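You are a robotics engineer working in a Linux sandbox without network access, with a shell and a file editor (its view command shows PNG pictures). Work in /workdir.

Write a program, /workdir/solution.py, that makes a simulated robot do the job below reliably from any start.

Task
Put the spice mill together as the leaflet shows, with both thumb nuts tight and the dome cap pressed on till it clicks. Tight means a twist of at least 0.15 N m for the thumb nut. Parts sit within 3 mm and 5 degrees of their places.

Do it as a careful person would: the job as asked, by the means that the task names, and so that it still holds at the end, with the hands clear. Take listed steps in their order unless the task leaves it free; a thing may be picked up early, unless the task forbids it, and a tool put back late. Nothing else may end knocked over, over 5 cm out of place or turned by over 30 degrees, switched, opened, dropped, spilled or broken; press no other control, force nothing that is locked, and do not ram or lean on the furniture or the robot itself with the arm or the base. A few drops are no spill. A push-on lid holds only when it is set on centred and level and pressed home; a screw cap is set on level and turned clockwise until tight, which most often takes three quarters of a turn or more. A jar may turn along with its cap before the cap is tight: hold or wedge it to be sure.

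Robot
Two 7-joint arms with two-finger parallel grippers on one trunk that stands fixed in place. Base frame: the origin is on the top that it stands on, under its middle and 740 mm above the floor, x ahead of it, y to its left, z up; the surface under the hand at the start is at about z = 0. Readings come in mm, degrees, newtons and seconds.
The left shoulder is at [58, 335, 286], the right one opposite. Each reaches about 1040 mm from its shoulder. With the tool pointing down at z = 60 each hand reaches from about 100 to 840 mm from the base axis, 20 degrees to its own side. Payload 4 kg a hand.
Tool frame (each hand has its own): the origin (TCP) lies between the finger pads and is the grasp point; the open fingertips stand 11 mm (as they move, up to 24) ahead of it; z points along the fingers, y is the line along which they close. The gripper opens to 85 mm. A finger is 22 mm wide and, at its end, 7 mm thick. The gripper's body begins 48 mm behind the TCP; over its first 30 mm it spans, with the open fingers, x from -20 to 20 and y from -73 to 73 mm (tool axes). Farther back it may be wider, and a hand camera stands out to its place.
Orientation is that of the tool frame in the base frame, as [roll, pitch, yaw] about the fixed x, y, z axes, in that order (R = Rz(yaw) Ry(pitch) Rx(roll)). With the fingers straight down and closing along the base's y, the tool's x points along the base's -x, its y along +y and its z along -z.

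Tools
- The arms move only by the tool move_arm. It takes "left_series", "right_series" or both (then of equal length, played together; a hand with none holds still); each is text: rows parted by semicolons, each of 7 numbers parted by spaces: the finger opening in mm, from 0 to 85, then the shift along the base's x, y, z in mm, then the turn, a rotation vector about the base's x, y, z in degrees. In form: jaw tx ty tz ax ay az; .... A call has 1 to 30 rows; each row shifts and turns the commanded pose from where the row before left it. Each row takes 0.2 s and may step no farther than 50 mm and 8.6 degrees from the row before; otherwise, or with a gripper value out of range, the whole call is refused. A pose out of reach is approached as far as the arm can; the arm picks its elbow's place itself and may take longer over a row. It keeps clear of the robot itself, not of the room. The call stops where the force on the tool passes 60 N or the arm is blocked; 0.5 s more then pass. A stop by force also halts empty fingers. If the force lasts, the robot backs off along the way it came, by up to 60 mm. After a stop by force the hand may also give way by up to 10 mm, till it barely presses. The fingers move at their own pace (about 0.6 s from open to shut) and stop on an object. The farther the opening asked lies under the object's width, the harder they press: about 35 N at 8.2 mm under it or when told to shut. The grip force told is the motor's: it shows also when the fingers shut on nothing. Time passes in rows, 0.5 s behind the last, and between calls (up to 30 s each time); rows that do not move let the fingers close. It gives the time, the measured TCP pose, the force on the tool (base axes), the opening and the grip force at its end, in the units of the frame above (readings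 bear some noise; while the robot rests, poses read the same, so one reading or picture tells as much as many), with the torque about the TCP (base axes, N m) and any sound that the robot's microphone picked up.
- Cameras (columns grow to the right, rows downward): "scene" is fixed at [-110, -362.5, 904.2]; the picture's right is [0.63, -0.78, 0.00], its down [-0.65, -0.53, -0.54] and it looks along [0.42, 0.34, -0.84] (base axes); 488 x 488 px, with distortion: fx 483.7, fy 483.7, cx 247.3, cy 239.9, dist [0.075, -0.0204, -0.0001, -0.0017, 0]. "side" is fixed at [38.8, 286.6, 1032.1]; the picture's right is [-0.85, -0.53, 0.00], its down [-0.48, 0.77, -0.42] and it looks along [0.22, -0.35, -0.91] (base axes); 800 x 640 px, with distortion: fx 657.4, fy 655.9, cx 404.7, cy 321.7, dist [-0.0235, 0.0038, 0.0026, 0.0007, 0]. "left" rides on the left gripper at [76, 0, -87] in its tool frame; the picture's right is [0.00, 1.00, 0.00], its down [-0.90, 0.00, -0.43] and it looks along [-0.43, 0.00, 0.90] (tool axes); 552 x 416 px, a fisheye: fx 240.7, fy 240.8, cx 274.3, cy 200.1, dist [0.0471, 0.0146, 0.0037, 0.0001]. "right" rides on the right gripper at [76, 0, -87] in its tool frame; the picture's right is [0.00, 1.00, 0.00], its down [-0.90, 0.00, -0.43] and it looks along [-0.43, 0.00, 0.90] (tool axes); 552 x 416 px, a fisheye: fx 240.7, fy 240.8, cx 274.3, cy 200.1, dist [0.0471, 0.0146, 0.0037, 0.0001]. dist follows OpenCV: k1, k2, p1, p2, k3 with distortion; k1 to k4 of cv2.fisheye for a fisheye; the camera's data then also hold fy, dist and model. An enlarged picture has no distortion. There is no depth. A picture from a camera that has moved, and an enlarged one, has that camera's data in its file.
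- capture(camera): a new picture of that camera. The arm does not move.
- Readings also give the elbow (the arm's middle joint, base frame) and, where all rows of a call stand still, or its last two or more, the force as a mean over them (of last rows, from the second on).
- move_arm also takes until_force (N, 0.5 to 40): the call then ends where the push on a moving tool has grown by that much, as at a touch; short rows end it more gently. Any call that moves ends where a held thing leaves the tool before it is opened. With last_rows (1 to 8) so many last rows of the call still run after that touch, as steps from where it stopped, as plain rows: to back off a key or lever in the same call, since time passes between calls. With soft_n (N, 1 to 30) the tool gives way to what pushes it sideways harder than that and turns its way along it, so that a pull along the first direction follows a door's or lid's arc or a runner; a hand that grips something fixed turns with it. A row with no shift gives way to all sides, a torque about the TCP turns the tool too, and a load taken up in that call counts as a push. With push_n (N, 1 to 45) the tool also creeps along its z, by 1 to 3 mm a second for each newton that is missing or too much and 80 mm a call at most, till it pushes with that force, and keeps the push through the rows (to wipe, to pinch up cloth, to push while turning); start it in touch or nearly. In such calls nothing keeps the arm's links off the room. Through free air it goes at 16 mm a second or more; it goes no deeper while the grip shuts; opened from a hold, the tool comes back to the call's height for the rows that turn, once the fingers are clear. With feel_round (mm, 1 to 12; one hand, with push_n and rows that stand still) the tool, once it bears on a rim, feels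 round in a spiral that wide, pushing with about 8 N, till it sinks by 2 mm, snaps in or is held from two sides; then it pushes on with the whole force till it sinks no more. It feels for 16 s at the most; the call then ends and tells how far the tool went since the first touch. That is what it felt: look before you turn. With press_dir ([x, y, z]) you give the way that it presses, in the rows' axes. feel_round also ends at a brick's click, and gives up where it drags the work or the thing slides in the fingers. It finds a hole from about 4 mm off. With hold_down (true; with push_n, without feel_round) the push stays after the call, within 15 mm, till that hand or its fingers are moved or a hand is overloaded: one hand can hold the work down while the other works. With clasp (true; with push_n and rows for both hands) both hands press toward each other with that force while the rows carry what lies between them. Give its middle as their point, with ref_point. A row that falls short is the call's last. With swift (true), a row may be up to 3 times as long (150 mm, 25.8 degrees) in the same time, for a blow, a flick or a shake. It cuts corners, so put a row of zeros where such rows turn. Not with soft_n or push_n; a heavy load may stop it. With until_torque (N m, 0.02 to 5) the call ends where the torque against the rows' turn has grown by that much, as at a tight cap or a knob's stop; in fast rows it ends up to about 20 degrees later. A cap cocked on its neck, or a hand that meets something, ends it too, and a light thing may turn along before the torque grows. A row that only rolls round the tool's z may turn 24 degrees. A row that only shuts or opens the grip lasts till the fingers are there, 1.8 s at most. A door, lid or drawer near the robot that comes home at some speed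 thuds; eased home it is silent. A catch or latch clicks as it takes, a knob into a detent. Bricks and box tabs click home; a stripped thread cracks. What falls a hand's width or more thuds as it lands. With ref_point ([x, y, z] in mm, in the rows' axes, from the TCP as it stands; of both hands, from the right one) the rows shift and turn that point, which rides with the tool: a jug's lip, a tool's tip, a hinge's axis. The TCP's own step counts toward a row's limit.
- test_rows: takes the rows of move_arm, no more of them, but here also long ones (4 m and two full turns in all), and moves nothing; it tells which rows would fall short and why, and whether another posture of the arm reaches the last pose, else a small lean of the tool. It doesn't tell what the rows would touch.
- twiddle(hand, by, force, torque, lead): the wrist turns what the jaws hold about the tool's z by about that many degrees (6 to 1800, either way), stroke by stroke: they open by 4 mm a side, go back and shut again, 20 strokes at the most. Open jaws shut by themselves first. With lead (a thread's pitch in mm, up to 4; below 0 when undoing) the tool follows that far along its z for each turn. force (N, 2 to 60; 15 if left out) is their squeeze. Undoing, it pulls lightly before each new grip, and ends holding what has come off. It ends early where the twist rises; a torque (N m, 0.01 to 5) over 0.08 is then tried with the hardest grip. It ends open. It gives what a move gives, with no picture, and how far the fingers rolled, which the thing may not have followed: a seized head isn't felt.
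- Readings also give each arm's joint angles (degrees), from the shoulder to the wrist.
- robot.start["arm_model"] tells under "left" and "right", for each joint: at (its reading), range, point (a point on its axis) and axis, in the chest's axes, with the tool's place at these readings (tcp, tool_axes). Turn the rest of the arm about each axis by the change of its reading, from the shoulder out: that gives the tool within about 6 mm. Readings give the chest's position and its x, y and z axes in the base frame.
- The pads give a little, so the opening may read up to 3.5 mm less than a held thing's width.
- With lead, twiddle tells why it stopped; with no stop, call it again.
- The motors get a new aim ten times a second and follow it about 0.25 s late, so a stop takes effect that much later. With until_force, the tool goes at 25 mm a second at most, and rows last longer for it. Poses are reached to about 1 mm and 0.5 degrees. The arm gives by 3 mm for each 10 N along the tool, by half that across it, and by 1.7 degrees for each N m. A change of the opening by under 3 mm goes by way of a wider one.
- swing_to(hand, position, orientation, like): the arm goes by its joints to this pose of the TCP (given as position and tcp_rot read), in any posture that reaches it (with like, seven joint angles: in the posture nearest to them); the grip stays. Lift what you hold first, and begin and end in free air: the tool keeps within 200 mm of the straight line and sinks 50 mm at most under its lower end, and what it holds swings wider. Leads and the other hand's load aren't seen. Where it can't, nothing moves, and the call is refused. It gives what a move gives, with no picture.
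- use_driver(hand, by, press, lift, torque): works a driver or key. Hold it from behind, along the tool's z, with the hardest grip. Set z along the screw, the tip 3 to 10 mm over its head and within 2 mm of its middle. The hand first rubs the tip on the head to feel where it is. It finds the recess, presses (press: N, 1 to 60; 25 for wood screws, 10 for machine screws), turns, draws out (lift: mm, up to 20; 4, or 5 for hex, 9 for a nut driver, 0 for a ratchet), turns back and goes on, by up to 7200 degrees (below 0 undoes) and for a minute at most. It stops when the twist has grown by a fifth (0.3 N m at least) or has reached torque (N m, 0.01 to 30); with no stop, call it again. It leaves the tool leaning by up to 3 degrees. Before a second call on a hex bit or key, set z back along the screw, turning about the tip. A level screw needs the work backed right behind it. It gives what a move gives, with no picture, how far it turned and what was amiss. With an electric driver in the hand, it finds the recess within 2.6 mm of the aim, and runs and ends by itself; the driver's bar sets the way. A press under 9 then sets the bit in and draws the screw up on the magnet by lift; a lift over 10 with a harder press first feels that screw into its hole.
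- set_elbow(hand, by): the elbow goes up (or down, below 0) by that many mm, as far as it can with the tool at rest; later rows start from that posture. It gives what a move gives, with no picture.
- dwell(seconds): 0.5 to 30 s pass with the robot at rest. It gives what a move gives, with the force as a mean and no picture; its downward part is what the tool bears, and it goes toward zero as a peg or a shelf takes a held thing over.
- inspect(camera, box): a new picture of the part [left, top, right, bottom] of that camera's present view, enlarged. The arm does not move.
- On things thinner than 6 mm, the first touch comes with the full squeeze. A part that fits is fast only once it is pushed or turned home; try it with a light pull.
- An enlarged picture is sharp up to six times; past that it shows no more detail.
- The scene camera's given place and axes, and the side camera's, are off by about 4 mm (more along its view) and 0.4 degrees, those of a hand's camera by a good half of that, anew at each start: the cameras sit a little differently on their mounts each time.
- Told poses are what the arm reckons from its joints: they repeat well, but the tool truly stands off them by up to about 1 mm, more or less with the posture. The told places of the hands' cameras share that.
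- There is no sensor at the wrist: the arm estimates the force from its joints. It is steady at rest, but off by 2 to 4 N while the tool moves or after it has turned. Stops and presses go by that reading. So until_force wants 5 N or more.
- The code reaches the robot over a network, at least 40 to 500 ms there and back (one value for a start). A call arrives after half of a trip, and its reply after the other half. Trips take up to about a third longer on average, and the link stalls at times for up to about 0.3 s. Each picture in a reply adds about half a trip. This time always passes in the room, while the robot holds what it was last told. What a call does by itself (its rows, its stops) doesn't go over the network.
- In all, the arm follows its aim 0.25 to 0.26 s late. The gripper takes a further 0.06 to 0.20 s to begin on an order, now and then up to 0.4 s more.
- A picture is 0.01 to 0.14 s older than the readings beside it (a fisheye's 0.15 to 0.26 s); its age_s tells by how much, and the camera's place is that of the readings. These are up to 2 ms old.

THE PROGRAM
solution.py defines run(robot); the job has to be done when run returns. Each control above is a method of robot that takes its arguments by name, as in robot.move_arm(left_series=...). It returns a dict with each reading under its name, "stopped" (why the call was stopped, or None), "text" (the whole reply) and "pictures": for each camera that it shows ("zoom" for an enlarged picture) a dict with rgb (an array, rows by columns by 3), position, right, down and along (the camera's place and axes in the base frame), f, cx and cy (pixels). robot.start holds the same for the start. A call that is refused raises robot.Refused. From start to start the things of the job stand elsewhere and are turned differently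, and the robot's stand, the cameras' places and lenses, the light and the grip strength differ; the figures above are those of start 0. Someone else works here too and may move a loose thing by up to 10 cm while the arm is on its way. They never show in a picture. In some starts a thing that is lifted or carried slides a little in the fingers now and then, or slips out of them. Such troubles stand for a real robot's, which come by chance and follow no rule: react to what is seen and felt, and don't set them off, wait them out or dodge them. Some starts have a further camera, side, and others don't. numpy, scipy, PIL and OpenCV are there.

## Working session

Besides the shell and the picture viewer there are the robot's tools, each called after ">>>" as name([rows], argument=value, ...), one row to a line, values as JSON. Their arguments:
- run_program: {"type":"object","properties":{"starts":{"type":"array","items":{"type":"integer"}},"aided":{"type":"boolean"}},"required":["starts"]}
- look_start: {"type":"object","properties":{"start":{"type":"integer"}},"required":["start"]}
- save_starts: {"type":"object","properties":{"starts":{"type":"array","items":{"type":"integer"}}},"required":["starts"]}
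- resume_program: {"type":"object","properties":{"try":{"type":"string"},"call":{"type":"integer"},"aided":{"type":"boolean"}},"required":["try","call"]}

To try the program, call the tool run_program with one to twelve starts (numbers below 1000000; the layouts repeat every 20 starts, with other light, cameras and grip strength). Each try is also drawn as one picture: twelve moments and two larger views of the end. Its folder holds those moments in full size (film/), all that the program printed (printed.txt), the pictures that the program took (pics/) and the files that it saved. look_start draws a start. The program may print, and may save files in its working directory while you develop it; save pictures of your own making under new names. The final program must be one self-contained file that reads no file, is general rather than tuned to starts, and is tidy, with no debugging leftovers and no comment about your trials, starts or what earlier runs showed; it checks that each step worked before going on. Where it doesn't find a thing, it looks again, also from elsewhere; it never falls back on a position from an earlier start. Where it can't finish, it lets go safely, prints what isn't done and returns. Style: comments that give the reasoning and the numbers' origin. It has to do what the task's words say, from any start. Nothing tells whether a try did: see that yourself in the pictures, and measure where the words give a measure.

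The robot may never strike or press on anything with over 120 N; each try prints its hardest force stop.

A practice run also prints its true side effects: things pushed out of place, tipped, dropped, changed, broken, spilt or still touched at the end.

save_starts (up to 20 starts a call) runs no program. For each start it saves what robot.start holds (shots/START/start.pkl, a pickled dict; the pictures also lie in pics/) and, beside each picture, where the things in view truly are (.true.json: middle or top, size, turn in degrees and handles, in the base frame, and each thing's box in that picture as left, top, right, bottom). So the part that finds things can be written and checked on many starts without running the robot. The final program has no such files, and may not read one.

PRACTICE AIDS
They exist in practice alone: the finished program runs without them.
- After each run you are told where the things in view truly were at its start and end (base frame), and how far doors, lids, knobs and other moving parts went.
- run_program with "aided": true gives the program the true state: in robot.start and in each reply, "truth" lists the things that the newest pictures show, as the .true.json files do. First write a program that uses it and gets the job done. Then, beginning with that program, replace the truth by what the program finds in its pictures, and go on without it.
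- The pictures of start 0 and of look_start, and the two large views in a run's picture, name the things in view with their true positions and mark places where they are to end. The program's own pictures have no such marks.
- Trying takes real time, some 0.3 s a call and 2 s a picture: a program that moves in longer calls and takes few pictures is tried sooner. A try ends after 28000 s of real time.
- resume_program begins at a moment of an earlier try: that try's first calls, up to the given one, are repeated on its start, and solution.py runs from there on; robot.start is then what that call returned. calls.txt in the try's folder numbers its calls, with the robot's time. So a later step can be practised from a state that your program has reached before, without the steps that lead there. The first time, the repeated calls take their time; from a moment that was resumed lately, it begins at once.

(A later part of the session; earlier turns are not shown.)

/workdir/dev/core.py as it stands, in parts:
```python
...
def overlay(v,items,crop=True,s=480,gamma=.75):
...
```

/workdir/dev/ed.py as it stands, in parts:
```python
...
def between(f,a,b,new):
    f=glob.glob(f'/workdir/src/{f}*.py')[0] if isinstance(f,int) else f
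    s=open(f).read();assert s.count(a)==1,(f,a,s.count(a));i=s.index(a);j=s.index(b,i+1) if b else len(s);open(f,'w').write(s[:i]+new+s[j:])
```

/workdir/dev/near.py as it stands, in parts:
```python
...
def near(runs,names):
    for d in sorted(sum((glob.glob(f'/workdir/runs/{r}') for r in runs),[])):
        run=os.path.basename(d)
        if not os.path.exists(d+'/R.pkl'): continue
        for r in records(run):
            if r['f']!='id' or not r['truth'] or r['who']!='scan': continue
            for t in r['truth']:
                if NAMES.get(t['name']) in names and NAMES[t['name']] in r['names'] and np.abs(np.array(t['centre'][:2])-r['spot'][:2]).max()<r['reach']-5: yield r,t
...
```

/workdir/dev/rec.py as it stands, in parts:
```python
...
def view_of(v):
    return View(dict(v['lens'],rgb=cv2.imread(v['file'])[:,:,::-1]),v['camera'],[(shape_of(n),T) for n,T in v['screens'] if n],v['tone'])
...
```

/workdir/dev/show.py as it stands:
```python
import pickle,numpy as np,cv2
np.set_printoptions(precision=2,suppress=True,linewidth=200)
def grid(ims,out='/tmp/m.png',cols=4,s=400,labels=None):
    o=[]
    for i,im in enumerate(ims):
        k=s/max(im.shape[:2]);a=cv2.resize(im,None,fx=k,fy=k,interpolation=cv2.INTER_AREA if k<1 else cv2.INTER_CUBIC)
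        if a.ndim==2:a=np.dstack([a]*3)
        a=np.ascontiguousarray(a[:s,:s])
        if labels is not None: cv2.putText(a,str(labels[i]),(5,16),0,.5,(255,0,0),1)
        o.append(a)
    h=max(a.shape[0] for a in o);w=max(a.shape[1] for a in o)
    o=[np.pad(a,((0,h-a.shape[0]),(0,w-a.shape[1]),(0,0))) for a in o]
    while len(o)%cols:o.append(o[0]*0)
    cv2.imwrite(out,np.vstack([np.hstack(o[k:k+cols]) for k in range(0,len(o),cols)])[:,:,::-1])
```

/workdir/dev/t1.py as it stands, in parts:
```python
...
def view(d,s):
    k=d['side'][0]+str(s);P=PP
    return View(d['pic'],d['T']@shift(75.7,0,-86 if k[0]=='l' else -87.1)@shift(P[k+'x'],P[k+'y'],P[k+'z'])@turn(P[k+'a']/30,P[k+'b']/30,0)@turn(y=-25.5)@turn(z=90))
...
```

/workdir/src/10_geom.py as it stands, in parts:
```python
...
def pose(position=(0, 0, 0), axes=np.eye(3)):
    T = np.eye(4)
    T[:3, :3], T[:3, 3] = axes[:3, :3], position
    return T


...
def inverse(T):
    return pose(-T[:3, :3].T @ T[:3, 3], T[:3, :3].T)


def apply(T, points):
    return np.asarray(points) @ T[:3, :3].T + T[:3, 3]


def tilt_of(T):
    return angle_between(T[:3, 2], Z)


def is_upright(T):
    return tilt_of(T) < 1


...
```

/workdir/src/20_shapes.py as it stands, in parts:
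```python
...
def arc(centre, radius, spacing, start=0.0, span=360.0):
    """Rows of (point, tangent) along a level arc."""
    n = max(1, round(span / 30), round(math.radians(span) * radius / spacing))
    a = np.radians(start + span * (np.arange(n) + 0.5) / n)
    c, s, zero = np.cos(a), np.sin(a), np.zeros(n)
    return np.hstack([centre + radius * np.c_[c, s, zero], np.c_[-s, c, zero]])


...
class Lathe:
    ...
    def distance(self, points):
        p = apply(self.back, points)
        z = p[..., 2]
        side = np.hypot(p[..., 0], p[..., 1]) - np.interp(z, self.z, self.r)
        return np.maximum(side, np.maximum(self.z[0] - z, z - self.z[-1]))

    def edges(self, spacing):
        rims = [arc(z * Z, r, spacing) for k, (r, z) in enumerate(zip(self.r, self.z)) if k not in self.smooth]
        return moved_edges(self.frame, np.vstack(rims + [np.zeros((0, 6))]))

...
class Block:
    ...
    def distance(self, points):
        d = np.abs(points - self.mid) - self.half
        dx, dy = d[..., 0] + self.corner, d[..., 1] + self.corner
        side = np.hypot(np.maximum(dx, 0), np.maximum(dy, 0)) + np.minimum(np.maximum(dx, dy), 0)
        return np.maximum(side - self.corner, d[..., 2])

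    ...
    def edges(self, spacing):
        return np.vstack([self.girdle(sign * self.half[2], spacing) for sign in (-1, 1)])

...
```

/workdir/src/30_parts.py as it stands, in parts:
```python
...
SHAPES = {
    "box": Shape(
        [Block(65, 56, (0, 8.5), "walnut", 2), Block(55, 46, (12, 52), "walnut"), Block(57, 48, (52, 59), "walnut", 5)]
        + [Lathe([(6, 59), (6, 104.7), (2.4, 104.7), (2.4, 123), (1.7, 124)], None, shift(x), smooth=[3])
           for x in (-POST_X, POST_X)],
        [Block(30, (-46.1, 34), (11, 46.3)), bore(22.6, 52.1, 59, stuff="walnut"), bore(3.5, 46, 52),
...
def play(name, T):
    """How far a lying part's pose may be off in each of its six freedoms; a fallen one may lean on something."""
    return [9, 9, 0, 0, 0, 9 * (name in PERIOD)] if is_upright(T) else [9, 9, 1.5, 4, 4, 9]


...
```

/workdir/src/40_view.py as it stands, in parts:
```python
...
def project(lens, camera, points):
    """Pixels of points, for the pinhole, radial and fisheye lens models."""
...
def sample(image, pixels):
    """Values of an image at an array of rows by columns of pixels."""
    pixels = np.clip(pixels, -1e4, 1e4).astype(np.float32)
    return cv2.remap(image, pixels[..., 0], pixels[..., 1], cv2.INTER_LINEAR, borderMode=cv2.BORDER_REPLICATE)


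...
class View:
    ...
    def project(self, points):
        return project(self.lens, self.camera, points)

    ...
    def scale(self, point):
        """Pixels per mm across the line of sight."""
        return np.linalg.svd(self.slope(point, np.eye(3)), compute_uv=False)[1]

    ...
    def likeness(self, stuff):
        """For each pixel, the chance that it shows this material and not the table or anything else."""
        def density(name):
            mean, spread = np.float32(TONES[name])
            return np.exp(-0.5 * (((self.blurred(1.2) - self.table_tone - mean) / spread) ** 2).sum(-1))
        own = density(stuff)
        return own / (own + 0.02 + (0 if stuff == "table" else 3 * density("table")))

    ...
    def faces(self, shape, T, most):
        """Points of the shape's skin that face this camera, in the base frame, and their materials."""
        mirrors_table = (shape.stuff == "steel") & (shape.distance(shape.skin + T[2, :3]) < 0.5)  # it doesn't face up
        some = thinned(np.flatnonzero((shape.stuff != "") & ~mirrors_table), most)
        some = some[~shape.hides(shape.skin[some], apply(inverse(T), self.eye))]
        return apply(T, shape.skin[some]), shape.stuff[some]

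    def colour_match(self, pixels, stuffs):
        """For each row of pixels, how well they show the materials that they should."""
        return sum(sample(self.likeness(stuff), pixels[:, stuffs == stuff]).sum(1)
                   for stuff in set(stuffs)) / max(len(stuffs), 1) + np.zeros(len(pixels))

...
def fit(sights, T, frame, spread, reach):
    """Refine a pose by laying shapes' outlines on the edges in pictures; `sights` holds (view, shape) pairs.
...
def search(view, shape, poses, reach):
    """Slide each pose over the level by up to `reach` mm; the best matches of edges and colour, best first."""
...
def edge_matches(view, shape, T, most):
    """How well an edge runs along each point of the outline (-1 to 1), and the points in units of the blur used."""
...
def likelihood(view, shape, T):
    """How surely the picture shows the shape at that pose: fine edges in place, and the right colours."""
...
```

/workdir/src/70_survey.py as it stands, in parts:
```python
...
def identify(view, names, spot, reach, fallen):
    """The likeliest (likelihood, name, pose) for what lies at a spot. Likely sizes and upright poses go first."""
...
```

```bash
cd /workdir; : > dev/mode.txt; cat dev/harness.py; echo ------; cat dev/ed.py; echo -----; cat dev/rec.py; echo -----; cat dev/st.py; echo ----; cat dev/near.py; echo ----; cat dev/juggle.py; cat lg.sh lv.sh lx.sh
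```

```text
from spy import *
import traceback,sys
def wrap(G):
    real=G['run'];S={};REC=[]
    norm=np.linalg.norm
    def shape_name(sh):
        for n,s in G['SHAPES'].items():
            if s is sh: return n
        for n in('SQUARE','TRUNK','COLUMN'):
            if G.get(n) is sh: return n
        for k,(s,_) in enumerate(G['LEAFLET']):
            if s is sh: return ('LEAFLET',k)
        if len(sh.solids)>10: return ('hand',int(round(2*(sh.solids[5].mid[1]-sh.solids[5].half[1]))))
    def true_of(name,p):
        tr=[x for x in (S['robot'].truth or []) if NAMES.get(x['name'])==name]
        if not tr: return ''
        t=min(tr,key=lambda x:norm(x['centre']-p));return f"err{np.round(p-t['centre'],1)} yaw{t['yaw']:.0f} tilt{t['tilt']}"
    V=G['View'];init=V.__init__
    def vinit(s,picture,*a,**k):
        init(s,picture,*a,**k);s.n=S['robot'].n;s.k=len(S['robot'].pics)-1
    V.__init__=vinit
    def vrec(v): return dict(n=v.n,k=v.k,lens={a:b for a,b in v.lens.items() if a!='rgb'},camera=v.camera,tone=v.table_tone,screens=[(shape_name(s),T) for s,T in v.screens])
    def patch(name,after=None,before=None):
        if name not in G: return
        f=G[name]
        def g(*a,**k):
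            if before: before(*a,**k)
            t=time.process_time();r=f(*a,**k)
            if after: after(r,time.process_time()-t,sys._getframe(1).f_code.co_name,*a,**k)
            return r
        G[name]=g
    def a_fit(r,dt,who,sights,T,frame,spread,reach):
        if who in('recognise','calibrate') or who=='look_in_hand' and r[1]<0.6 and S.get('lih')==S['robot'].n: return
        if who=='look_in_hand': S['lih']=S['robot'].n
        sh=sights[0][1];n=shape_name(sh);D=G['inverse'](frame)@r[0]@G['inverse'](T)@frame
        log('  FIT',who,n,len(sights),'%.2f'%r[1],D[:3,3],np.round(G['rotation_vector'](D),1),true_of(n,G['apply'](r[0],sh.centre)))
        REC.append(dict(f='fit',who=who,name=n,views=[vrec(v) for v,_ in sights],T=T,frame=frame,spread=list(spread),reach=reach,r=r,truth=S['robot'].truth))
    def a_rec(r,dt,who,view,name,poses,reach,*a,**k):
        if who=='identify': return
        log('  REC',who,name,'%.2f'%r[0],(r[1]-poses[0])[:3,3],true_of(name,G['apply'](r[1],G['SHAPES'][name].centre)))
        REC.append(dict(f='rec',who=who,name=name,views=[vrec(view)],poses=poses,reach=reach,r=(r[1],r[0]),truth=S['robot'].truth))
    def a_id(r,dt,who,view,names,spot,reach,*a):
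        log('  ID',spot[:2],reach,*a,round(r[0],2),r[1],r[1] and round(G['tilt_of'](r[2])),'%.1fs'%dt,r[1] and true_of(r[1],G['apply'](r[2],G['SHAPES'][r[1]].centre)))
        REC.append(dict(f='id',who=who,name=r[1],names=names,views=[vrec(view)],spot=spot,reach=reach,r=(r[2],r[0]),truth=S['robot'].truth))
    patch('fit',a_fit);patch('recognise',a_rec);patch('identify',a_id)
    patch('plan_pick',lambda r,dt,who,room,th,*a:log('  PLAN',th.name,th.middle,r and (r.arm.side,round(r.cost,1),'tilt',round(180-G['tilt_of'](r.tool)),'grip',r.grip.cost),'%.1fs'%dt))
    def a_ff(r,dt,who,room,views):
        t=[x for x in (S['robot'].start.get('truth') or []) if x['name']=='leaflet']
        log('  LEAFLET',G['apply'](room.leaflet,[96.5,0,0])[:2],'%.1f'%G['heading'](room.leaflet[:3,0]),t and (t[0]['centre'][:2],t[0]['yaw']+90),room.table.ravel())
        REC.append(dict(f='ff',who=who,name=None,views=[vrec(v) for v in views],truth=S['robot'].truth))
    patch('find_furniture',a_ff)
    patch('square_yaw',lambda r,*a:log('  SQUARE',r))
    for n in('set_down','recover','survey','feel_onto','clear_front'):
        patch(n,before=lambda *a,n=n,**k:log('>',n,*[x for x in a if isinstance(x,(str,float))]))
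    for k,(w,f,*args) in enumerate(G['STEPS']):
        def g(*a,f=f,w=w,k=k):
            S[k]=S.get(k,0)+1;S['k']=k
            if S[k]>5 or S['robot'].n>1200: raise RuntimeError('dev stop')
            log('STEP',w,time.strftime('%H:%M'),'call',S['robot'].n,'cpu %.0f'%time.process_time(),'t%.0f'%S['robot'].last['t']);save_state(a[0],k);return f(*a)
        G['STEPS'][k]=(w,g,*args)
    def th(t): return t and dict(t.__dict__,shape=None)
    def unth(d):
        if d:
            t=G['Thing'](d['name'],d['pose']);t.__dict__.update(d,shape=t.shape);return t
    STATES={}
    def save_state(room,k):
        import copy
        STATES[S['robot'].n]=copy.deepcopy(dict(k=k,room={a:b for a,b in room.__dict__.items() if a not in('arms','fixtures','loose','fitted','robot')},
          fixtures=[(shape_name(s),T) for s,T in room.fixtures],loose=[th(t) for t in room.loose],fitted=[th(t) for t in room.fitted],
          arms=[dict(a.__dict__,robot=None,load=th(a.load),last_seen=None,lens=dict(a.lens,rgb=np.shape(a.lens['rgb']))) for a in room.arms]))
    def load_state(robot,d):
        room=object.__new__(G['Room']);room.__dict__.update(d['room'])
        room.fixtures=[(G['LEAFLET'][n[1]][0] if isinstance(n,tuple) else G[n],T) for n,T in d['fixtures']]
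        room.loose=[unth(t) for t in d['loose']];room.fitted=[unth(t) for t in d['fitted']];room.arms=[]
        for a in d['arms']:
            arm=object.__new__(G['Arm']);arm.__dict__.update(a,robot=robot,load=unth(a['load']),last_seen=room.last_seen,lens=dict(a['lens'],rgb=np.zeros(a['lens']['rgb'],np.uint8)));arm.read(robot.start);room.arms.append(arm)
        return room
    def pr(*a):
        log('PRINT',*a);print(*a)
        if 'slipped' in a[0]: S[S['k']]-=1
    tw=G['Arm'].twiddle
    def tw2(arm,*a,**k):
        r=tw(arm,*a,**k)
        if S['robot'].truth and (r<1e9 or a[0]<100):
            S['robot'].capture(camera=arm.side);log('  NUT',[(t['centre'],t['yaw']) for t in S['robot'].truth if 'box' in t['name'] or 'nut' in t['name'] and t['centre'][2]>100])
        return r
    G['Arm'].twiddle=tw2
    G['print']=pr
    def run(robot):
        S['robot']=Spy(robot)
        try:
            if robot.start['t']>1:
                run_,call,*rest=open('/workdir/dev/resume.txt').read().split();S['robot'].n=int(call)
                d=pickle.load(open(f'/workdir/runs/{run_}/S.pkl','rb'))[int(call)];room=load_state(S['robot'],d)
                if rest and rest[0].endswith('.py'): exec(open(rest[0]).read(),dict(G,room=room,robot=S['robot'],log=log,true_of=true_of))
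                else: G['do_steps'](room,G['STEPS'][d['k']:d['k']+int(rest[0]) if rest else None])
            elif open('/workdir/dev/mode.txt').read().strip():
                room=G['Room'](S['robot']);G['do_steps'](room,G['STEPS'][:2]);exec(open(open('/workdir/dev/mode.txt').read().strip()).read(),dict(G,room=room,robot=S['robot'],log=log,true_of=true_of,save_state=save_state))
            else: real(S['robot'])
        except Exception: log('CRASH',traceback.format_exc())
        if S['robot'].truth:
            tr={}
            for c in S['robot'].start['pictures']:
                if c in('scene','side'): S['robot'].capture(camera=c);tr.update({(t['name'],tuple(t['centre'])):t for t in S['robot'].truth})
            b=[t for t in tr.values() if t['name']=='wooden mill box'][0];B=G['inverse'](G['shift'](*b['centre'][:2])@G['turn'](z=b['yaw']))
            log('FINAL',[(NAMES.get(t['name']),[round(v) for v in G['apply'](B,t['centre'])],round(G['wrap'](t['yaw']-b['yaw'])),t['tilt']) for t in tr.values() if NAMES.get(t['name']) not in(None,'box','holder')])
        import resource;log('END cpu %.0f'%time.process_time(),'rss',resource.getrusage(0).ru_maxrss//1000)
        pickle.dump(REC,open('R.pkl','wb'));pickle.dump(STATES,open('S.pkl','wb'))
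    return run
------
import glob
def sub(f,a,b):
    f=glob.glob(f'/workdir/src/{f}*.py')[0] if isinstance(f,int) else f
    s=open(f).read();assert s.count(a)==1,(f,a,s.count(a));open(f,'w').write(s.replace(a,b))
def between(f,a,b,new):
    f=glob.glob(f'/workdir/src/{f}*.py')[0] if isinstance(f,int) else f
    s=open(f).read();assert s.count(a)==1,(f,a,s.count(a));i=s.index(a);j=s.index(b,i+1) if b else len(s);open(f,'w').write(s[:i]+new+s[j:])
-----
from full import *
import os,re,json
def pics_of(run):
    return [f for f in sorted(glob.glob(f'/workdir/runs/{run}/pics/*.png'),key=lambda f:int(os.path.basename(f).split('_')[0])) if not os.path.basename(f).startswith('000')]
def shape_of(n):
    if isinstance(n,tuple): return LEAFLET[n[1]][0] if n[0]=='LEAFLET' else hand_shape(n[1])
    return SHAPES[n] if n in SHAPES else globals()[n]
def records(run):
    R=pickle.load(open(f'/workdir/runs/{run}/R.pkl','rb'));P=pics_of(run)
    for r in R:
        r['run']=run
        for v in r['views']: v['file']=P[v['k']] if v['k']<len(P) else None
    return R
def view_of(v):
    return View(dict(v['lens'],rgb=cv2.imread(v['file'])[:,:,::-1]),v['camera'],[(shape_of(n),T) for n,T in v['screens'] if n],v['tone'])
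if __name__=='__main__':
    run=sys.argv[1];R=records(run);ims=[];lab=[]
    calls=[int(l.split()[0]) for l in open(f'/workdir/runs/{run}/log.txt') if re.match(r'\d+ (inspect|capture)',l)];P=pics_of(run)
    for a in sys.argv[2:]:
        n=int(a.rstrip('fr'));rs=[r for r in R if r['views'][0]['n']==n and r['name']]
        if rs and a[-1]!='r':
            r=max(rs,key=lambda r:(len(r['views']),r['r'][1]));ims.append(overlay(view_of(r['views'][0]),[(shape_of(r['name']),r['r'][0])],crop=a[-1]!='f'));lab.append(f"{n} {r['who']} {r['name']} {r['r'][1]:.2f}")
        else: ims.append(cv2.imread(P[calls.index(n)])[:,:,::-1]);lab.append(n)
    grid(ims,s=480,labels=lab,cols=min(4,len(ims)) if len(ims)!=6 else 3)
-----
from rec import *
def room_at(run,call):
    d=pickle.load(open(f'/workdir/runs/{run}/S.pkl','rb'))[call]
    def unth(d):
        if d:
            t=Thing(d['name'],d['pose']);t.__dict__.update(d,shape=t.shape);return t
    room=object.__new__(Room);room.__dict__.update(d['room']);room.fixtures=[(shape_of(n),T) for n,T in d['fixtures']]
    room.loose=[unth(t) for t in d['loose']];room.fitted=[unth(t) for t in d['fitted']];room.arms=[]
    for a in d['arms']:
        arm=object.__new__(Arm);arm.__dict__.update(a,load=unth(a['load']));room.arms.append(arm)
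    return room
----
# identify records whose reach holds a true part of that name
from rec import *
def near(runs,names):
    for d in sorted(sum((glob.glob(f'/workdir/runs/{r}') for r in runs),[])):
        run=os.path.basename(d)
        if not os.path.exists(d+'/R.pkl'): continue
        for r in records(run):
            if r['f']!='id' or not r['truth'] or r['who']!='scan': continue
            for t in r['truth']:
                if NAMES.get(t['name']) in names and NAMES[t['name']] in r['names'] and np.abs(np.array(t['centre'][:2])-r['spot'][:2]).max()<r['reach']-5: yield r,t
if __name__=='__main__':
    ims=[];lab=[];cnt=collections.Counter()
    for r,t in near(sys.argv[1].split(','),sys.argv[2].split(',')):
        key=(r['run'],tuple(np.array(t['centre'])//30));cnt[key]+=1
        if t['tilt']>5 and cnt[key]<=3:
            v=view_of(r['views'][0]);c=v.project(np.array(t['centre']));h=v.scale(np.array(t['centre']))*SHAPES[NAMES[t['name']]].radius*1.7
            ims.append(cv2.getRectSubPix(np.ascontiguousarray(v.rgb),(int(2*h),int(2*h)),tuple(c)));lab.append(f"{r['run'][9:]}:{r['views'][0]['n']} {r['name']} {r['r'][1]:.2f} t{t['tilt']}")
    print(len(ims),cnt.values());grid(ims[:32],s=220,labels=lab[:32],cols=8)
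----
rng=np.random.default_rng(int(room.box.pose[0,3]*1000)%100000)
def juggle(room,name,last):
    log('STEP juggle',name,'call',robot.n);save_state(room,2)
    arm=take(room,name,DRAWER_READY[None] if name=='drawer' else alike(name,shift(42*(name=='nut'),0,FITS[name][0])))
    spot=free_spots(Space(room,arm),arm.tool[:3,3],arm.load.shape.radius)[0]
    look_in_hand(room,arm)
    log('HELD',name,true_of(name,apply(arm.tool@arm.load.pose,arm.load.shape.centre)),'thinks tilt',round(tilt_of(arm.tool@arm.load.pose)))
    if last: return set_down(room,arm)
    for _ in range(30):
        T=downward(spot[0],spot[1],0,heading(spot-arm.shoulder)+rng.uniform(-60,60))@turn(y=rng.choice([-1,1])*rng.uniform(35,55))
        T[2,3]=rng.uniform(35,80)-min(lowest(arm.load.shape,T@arm.load.pose),lowest(hand_shape(20),T))
        sp=Space(room,arm)
        if arm.strain(T)<np.inf and sp.is_free(T,60,arm.load,15) and sp.reaches(T,60): break
    else: return set_down(room,arm)
    go(room,arm,T);arm.load=None;arm.move(jaw=min(85,arm.opening+25),rest=8);room.last_seen[name]=spot
import os
names=open('/workdir/dev/names.txt').read().split()
for k,name in enumerate(names):
    if robot.n<1000: manages(room,'juggle '+name,juggle,name,name not in names[k+1:]) or manages(room,'let go',recover)
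#!/bin/sh
# lg.sh run pattern
for d in /workdir/runs/$1*; do echo "== $(basename $d)"; grep -E "$2" $d/log.txt | cut -c1-${3:-170}; done
#!/bin/sh
# lv.sh run from-pattern : vision/step lines
for d in /workdir/runs/$1*; do echo "== $(basename $d)"; sed -n "/${2:-.}/,/${3:-^END}/p" $d/log.txt | grep '^[^0-9]' | sed 's/np.float64//; s/look_//; s/  */ /g; s/-0\. /0 /g; s/0\. /0 /g' | cut -c1-200; done
#!/bin/sh
cat /workdir/runs/$1*/log.txt | grep -v -E "^[0-9]+ (inspect|capture)" | sed 's/| q.*//; s/stopped in.*FORCE.*/STOP/; s/\.0\([],]\)/\1/g' | cut -c1-${2:-200}
```

```bash
cd /workdir/dev; cat full.py; cat idt.py; cat att.py; timeout 300 python near.py '035*' collar
```

```text
import glob,sys,time,types
sys.path.insert(0,'/workdir/dev')
from show import *
from spy import NAMES
from lay import truth
for f in sorted(glob.glob('/workdir/src/*.py')): exec(compile(open(f).read(),f,'exec'))
exec(open('/workdir/dev/core.py').read().split("'exec'))\n")[1])
def true_thing(t):
    n=NAMES[t['name']];sh=SHAPES[n]
    return Thing(n,pose(t['centre'])@turn(z=t['yaw'])@pose(-sh.centre))
def fake_room(s):
    room=Room(types.SimpleNamespace(start=pickle.load(open(f'/workdir/shots/{s}/start.pkl','rb'))))
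    for t in truth(s):
        if t['name']=='leaflet':
            F=shift(*t['centre'][:2])@turn(z=t['yaw']+90)@shift(-96.5);room.leaflet=F;room.fixtures+=[(sh,F@T) for sh,T in LEAFLET];room.table[1]=(F[0,3]+205,600)
        else:
            th=true_thing(t);th.pose[2,3]=0
            if t['tilt']>5: th.pose=pose(t['centre'])@turn(z=-60)@turn(y=88)@pose(-th.shape.centre)
            room.loose.append(th)
    room.front_known=True
    for arm in room.arms: arm.set_home(330, min(120 * np.sign(arm.shoulder[1]), room.table[1, 1] - 115 - arm.shoulder[1]), 410)
    return room
# re-run the recorded identify calls; list those where a true part lies near the spot
from rec import *
t0=time.time();bad=n=0
for run in sys.argv[1:]:
    for r in records(run):
        if r['f']!='id': continue
        near=[t for t in r['truth'] if NAMES.get(t['name']) in r['names'] and np.abs(np.array(t['centre'][:2])-r['spot'][:2]).max()<r['reach']]
        if not near: continue
        s,name,T=identify(view_of(r['views'][0]),r['names'],r['spot'],r['reach'],any(t['tilt']>5 for t in near));n+=1
        ok=name and any(NAMES[t['name']]==name and norm(apply(T,SHAPES[name].centre)-t['centre'])<5 for t in near)
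        if not ok or s<SURE: print(run,r['views'][0]['n'],[NAMES[t['name']] for t in near],'->',name,round(s,2),ok,'was',r['name'],round(r['r'][1],2))
print(n,'%.0fs'%(time.time()-t0))
# all recorded views of loose parts with truth
from rec import *
def samples(runs,names=None):
    for d in sorted(sum((glob.glob(f'/workdir/runs/{r}*') for r in runs),[])):
        run=os.path.basename(d)
        if not os.path.exists(d+'/R.pkl'): continue
        seen=set()
        for r in records(run):
            if r['who'] not in('scan','look_down_at','look_again_at') or r['name'] in(None,'box','holder') or not r['truth']: continue
            if names and r['name'] not in names: continue
            n=r['views'][0]['n']
            if n in seen: continue
            p=apply(r['r'][0],SHAPES[r['name']].centre)
            t=[t for t in r['truth'] if NAMES.get(t['name'])==r['name'] and norm(t['centre']-p)<12]
            if t: seen.add(n);yield r,t[0]
if __name__=='__main__':
    ims=[];lab=[]
    for r,t in samples(sys.argv[1].split(','),sys.argv[2].split(',')):
        if (t['tilt']>5)==(len(sys.argv)<4):
            v=view_of(r['views'][0]);c=v.project(np.array(t['centre']));h=v.scale(np.array(t['centre']))*SHAPES[r['name']].radius*1.5
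            ims.append(cv2.getRectSubPix(np.ascontiguousarray(v.rgb),(int(2*h),int(2*h)),tuple(c)));lab.append(f"{r['run'][9:]}:{r['views'][0]['n']} {r['who'][:6]} t{t['tilt']}")
    print(len(ims));grid(ims[:40],s=240,labels=lab[:40],cols=8)
24 dict_values([1, 1, 5, 2, 76, 1, 2, 1, 4, 6, 1, 26, 13, 55, 46, 1, 1])
```

View /tmp/m.png

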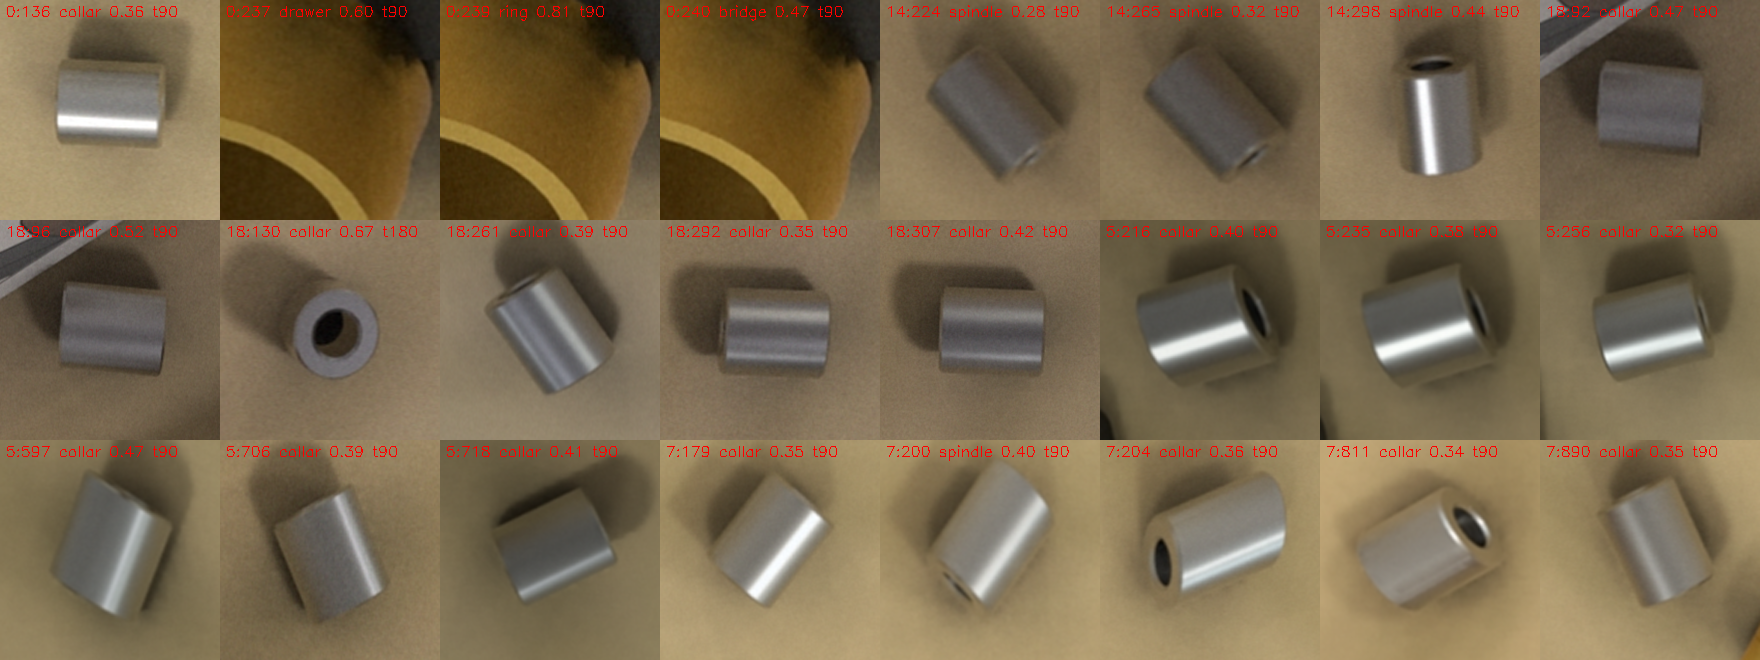

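```bash
cd /workdir/dev; cat > col.py <<'E'
from near import *
cnt=collections.Counter();ims=[];lab=[]
for r,t in near(sys.argv[1].split(','),sys.argv[2].split(',')):
    key=(r['run'],tuple(np.array(t['centre'])//30));cnt[key]+=1
    if t['tilt']>5 and cnt[key]<=3:
        v=view_of(r['views'][0]);name=NAMES[t['name']];sh=SHAPES[name]
        s,n,T=identify(v,[name],r['spot'],r['reach'],True)
        s2,n2,T2=identify(v,r['names'],r['spot'],r['reach'],True)
        pts,st=v.faces(sh,T,200);cm=v.colour_match(v.project(pts)[None],st)[0]
        print(r['run'],r['views'][0]['n'],name,t['tilt'],'%.2f'%s,round(tilt_of(T)),np.round(apply(T,sh.centre)-t['centre'],1),'edge %.2f col %.2f'%(edge_matches(v,sh,T,400)[0].mean(),cm),'| all',n2,'%.2f'%s2,'reach',r['reach'],'scale %.1f'%v.scale(T[:3,3]))
        ims.append(overlay(v,[(sh,T)],crop=True));lab.append(f"{r['views'][0]['n']} {s:.2f}")
grid(ims[:32],s=230,labels=lab[:32],cols=8)
E
timeout 500 python col.py '035*' collar
```

```text
035_start0 136 collar 90 0.36 89 [1.6 0.4 0.8] edge 0.42 col 0.78 | all collar 0.36 reach 21.25 scale 3.3
035_start0 237 collar 90 0.39 98 [28.5 38.   1.1] edge 0.44 col 0.79 | all drawer 0.60 reach 86.25 scale 2.5
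035_start0 239 collar 90 0.33 87 [27.2 38.   1. ] edge 0.38 col 0.82 | all ring 0.81 reach 76.25 scale 2.6
035_start0 240 collar 90 0.37 82 [27.7 38.6  0.8] edge 0.42 col 0.81 | all bridge 0.47 reach 53.75 scale 2.7
035_start14 224 collar 90 0.26 90 [-0.  -1.5  0.6] edge 0.29 col 0.84 | all spindle 0.28 reach 22.5 scale 3.0
035_start14 265 collar 90 0.29 90 [-0.1 -1.5  0.7] edge 0.33 col 0.83 | all spindle 0.32 reach 21.25 scale 2.7
035_start14 298 collar 90 0.36 90 [ 0.9 -1.2  0.5] edge 0.44 col 0.71 | all spindle 0.44 reach 23.75 scale 3.4
035_start18 92 collar 90 0.47 89 [ 0.1 -0.2  0.6] edge 0.51 col 0.86 | all collar 0.47 reach 18.75 scale 3.4
035_start18 96 collar 90 0.52 90 [ 0.1 -0.7  0.7] edge 0.57 col 0.83 | all collar 0.52 reach 22.5 scale 4.5
035_start18 130 collar 180 0.67 0 [ 0.4 -0.1  0.1] edge 0.60 col 0.90 | all collar 0.67 reach 20.0 scale 3.2
035_start18 261 collar 90 0.39 91 [ 0.4 -0.4  0.8] edge 0.44 col 0.82 | all collar 0.39 reach 22.5 scale 3.0
035_start18 292 collar 90 0.35 91 [-0.8  0.1  0.8] edge 0.41 col 0.78 | all collar 0.35 reach 22.5 scale 3.3
035_start18 307 collar 90 0.42 90 [-0.6  0.   0.7] edge 0.48 col 0.79 | all collar 0.42 reach 21.25 scale 4.5
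035_start5 216 collar 90 0.40 91 [ 0.4 -0.   0.8] edge 0.44 col 0.84 | all collar 0.40 reach 21.25 scale 2.6
035_start5 235 collar 90 0.38 87 [ 0.5 -0.2  1.1] edge 0.42 col 0.82 | all collar 0.38 reach 21.25 scale 2.7
035_start5 256 collar 90 0.32 91 [ 1.  -0.5  0.7] edge 0.37 col 0.78 | all collar 0.32 reach 21.25 scale 3.3
035_start5 597 collar 90 0.47 93 [ 0.3 -1.9  1.2] edge 0.51 col 0.88 | all collar 0.47 reach 22.5 scale 2.6
035_start5 706 collar 90 0.39 87 [-1.4  0.2  0.6] edge 0.44 col 0.83 | all collar 0.39 reach 21.25 scale 3.1
035_start5 718 collar 90 0.41 90 [1.  0.5 0.4] edge 0.45 col 0.89 | all collar 0.41 reach 20.0 scale 3.2
035_start7 179 collar 90 0.35 92 [ 1.8 -0.1  0.5] edge 0.40 col 0.82 | all collar 0.35 reach 22.5 scale 3.3
035_start7 200 collar 90 0.27 94 [7.5 2.2 1. ] edge 0.34 col 0.60 | all spindle 0.40 reach 21.25 scale 3.0
035_start7 204 collar 90 0.36 90 [1.2 0.7 0.4] edge 0.41 col 0.80 | all collar 0.36 reach 21.25 scale 3.2
035_start7 811 collar 90 0.34 90 [-0.6 -0.6  0.9] edge 0.38 col 0.86 | all collar 0.34 reach 22.5 scale 2.6
035_start7 890 collar 90 0.35 91 [ 2.1 -0.6  0.6] edge 0.40 col 0.83 | all collar 0.35 reach 20.0 scale 3.3
```

View /tmp/m.png

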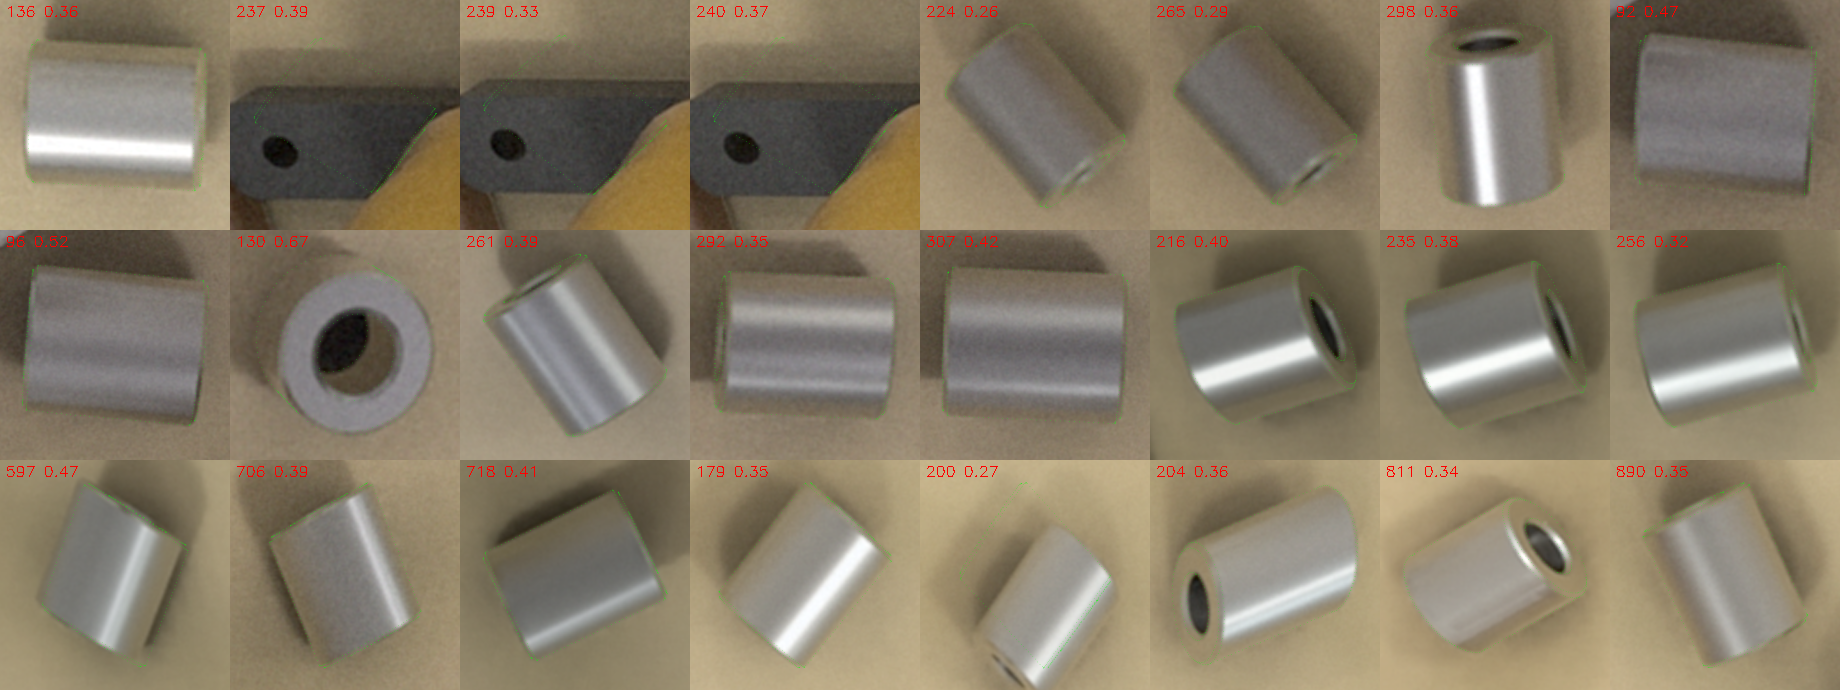

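```bash
cd /workdir/dev; python - <<'E'
from ed import *
between(40,'def recognise(view',None,'''def credit(view, name, T):
    """What speaks for a pose besides its edges. Most parts stand upright. A lying collar mirrors the table in its
    flanks and so shows only half of its outline; that the table is bare all round it makes up for that."""
    if is_upright(T) or name != "collar":
        return 0.1 * is_upright(T)
    fringe = arc(apply(T, SHAPES[name].centre), SHAPES[name].radius + 2, 2)[None, :, :3]
    return 0.22 * sample(view.likeness("table"), view.project(fringe)).mean() ** 3


def runs_into(view, shape, T):
    """Whether much of the shape would lie inside a known body."""
    return any((body.distance(apply(inverse(U) @ T, shape.cloud)) < 0.5).mean() > 0.45 for body, U in view.screens)


def recognise(view, name, poses, reach):
    """The likelihood and the pose of a part that lies within `reach` mm of one of the poses."""
    shape, found = SHAPES[name], []
    for _, T in search(view, shape, poses, reach)[:3]:
        T, _ = fit([(view, shape)], T, pose(apply(T, shape.centre)), play(name, T), 1 + shape.radius / 12)
        found.append((likelihood(view, shape, T) + credit(view, name, T), T))
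    return max(found, key=first)


''')
E
timeout 500 python col.py '035*' collar | cut -c1-120; grep -c . ../runs/035_start*/log.txt; for s in 0 5 7 14 18; do grep "^  ID" ../runs/035_start$s/log.txt | cut -c1-60| sort | uniq -c | sort -rn | head -2; done
```

```text
035_start0 136 collar 90 0.56 89 [1.6 0.4 0.8] edge 0.42 col 0.78 | all collar 0.56 reach 21.25 scale 3.3
035_start0 237 collar 90 0.39 98 [28.5 38.   1.1] edge 0.44 col 0.79 | all drawer 0.60 reach 86.25 scale 2.5
035_start0 239 collar 90 0.34 87 [27.2 38.   1. ] edge 0.38 col 0.82 | all ring 0.81 reach 76.25 scale 2.6
035_start0 240 collar 90 0.38 82 [27.7 38.6  0.8] edge 0.42 col 0.81 | all bridge 0.47 reach 53.75 scale 2.7
035_start14 224 collar 90 0.46 90 [-0.  -1.5  0.6] edge 0.29 col 0.84 | all collar 0.46 reach 22.5 scale 3.0
035_start14 265 collar 90 0.49 90 [-0.1 -1.5  0.7] edge 0.33 col 0.83 | all collar 0.49 reach 21.25 scale 2.7
035_start14 298 collar 90 0.56 90 [ 0.9 -1.2  0.5] edge 0.44 col 0.71 | all collar 0.56 reach 23.75 scale 3.4
035_start18 92 collar 90 0.65 89 [ 0.1 -0.2  0.6] edge 0.51 col 0.86 | all collar 0.65 reach 18.75 scale 3.4
035_start18 96 collar 90 0.71 90 [ 0.1 -0.7  0.7] edge 0.57 col 0.83 | all collar 0.71 reach 22.5 scale 4.5
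035_start18 130 collar 180 0.67 0 [ 0.4 -0.1  0.1] edge 0.60 col 0.90 | all collar 0.67 reach 20.0 scale 3.2
035_start18 261 collar 90 0.59 91 [ 0.4 -0.4  0.8] edge 0.44 col 0.82 | all collar 0.59 reach 22.5 scale 3.0
035_start18 292 collar 90 0.55 91 [-0.8  0.1  0.8] edge 0.41 col 0.78 | all collar 0.55 reach 22.5 scale 3.3
035_start18 307 collar 90 0.62 90 [-0.6  0.   0.7] edge 0.48 col 0.79 | all collar 0.62 reach 21.25 scale 4.5
035_start5 216 collar 90 0.57 91 [ 0.4 -0.   0.8] edge 0.44 col 0.84 | all collar 0.57 reach 21.25 scale 2.6
035_start5 235 collar 90 0.56 87 [ 0.5 -0.2  1.1] edge 0.42 col 0.82 | all collar 0.56 reach 21.25 scale 2.7
035_start5 256 collar 90 0.51 91 [ 1.  -0.5  0.7] edge 0.37 col 0.78 | all collar 0.51 reach 21.25 scale 3.3
035_start5 597 collar 90 0.67 93 [ 0.3 -1.9  1.2] edge 0.51 col 0.88 | all collar 0.67 reach 22.5 scale 2.6
035_start5 706 collar 90 0.59 87 [-1.3  2.2  0.4] edge 0.46 col 0.74 | all collar 0.59 reach 21.25 scale 3.1
035_start5 718 collar 90 0.61 90 [1.  0.5 0.4] edge 0.45 col 0.89 | all collar 0.61 reach 20.0 scale 3.2
035_start7 179 collar 90 0.56 92 [ 1.8 -0.1  0.5] edge 0.40 col 0.82 | all collar 0.56 reach 22.5 scale 3.3
035_start7 200 collar 90 0.44 90 [ 1.4 -0.1  0.7] edge 0.26 col 0.86 | all collar 0.44 reach 21.25 scale 2.9
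035_start7 204 collar 90 0.56 90 [1.2 0.7 0.4] edge 0.41 col 0.80 | all collar 0.56 reach 21.25 scale 3.2
035_start7 811 collar 90 0.51 90 [-0.6 -0.6  0.9] edge 0.38 col 0.86 | all collar 0.51 reach 22.5 scale 2.6
035_start7 890 collar 90 0.55 91 [ 2.1 -0.6  0.6] edge 0.40 col 0.83 | all collar 0.55 reach 20.0 scale 3.3
../runs/035_start0/log.txt:2687
../runs/035_start14/log.txt:1717
../runs/035_start18/log.txt:1498
../runs/035_start3/log.txt:7929
../runs/035_start5/log.txt:1645
../runs/035_start7/log.txt:2309
      1   ID [421.25 -43.75] 58.75 True 0.74 drawer 0 2.1s err[ 0.5 
      1   ID [420.  -92.5] 62.5 True 0.74 drawer 0 1.9s err[-0.2 -0.
      1   ID [480.   488.75] 21.25 False 0.49 spindle 0 0.7s err[-1.
      1   ID [476.25 483.75] 21.25 True 0.74 spindle 0 0.9s err[-0.2
      2   ID [297.05  27.12] 70 True 0.1 collar 0 0.8s err[-100.3  3
      2   ID [297.05  27.12] 70 True 0.1 collar 0 0.7s err[-76.3 134
      5   ID [347.87 -21.84] 70 True 0.1 collar 0 0.6s err[146.4  46
      2   ID [433.75 273.75] 48.75 True 0.6 hopper 91 0.9s 
      1   ID [520.  447.5] 52.5 False 0.97 bridge 0 0.2s err[-0.4 -1
      1   ID [501.19 124.39] 8 True 0.28 collar 87 0.5s err[5.6 0.1 
```

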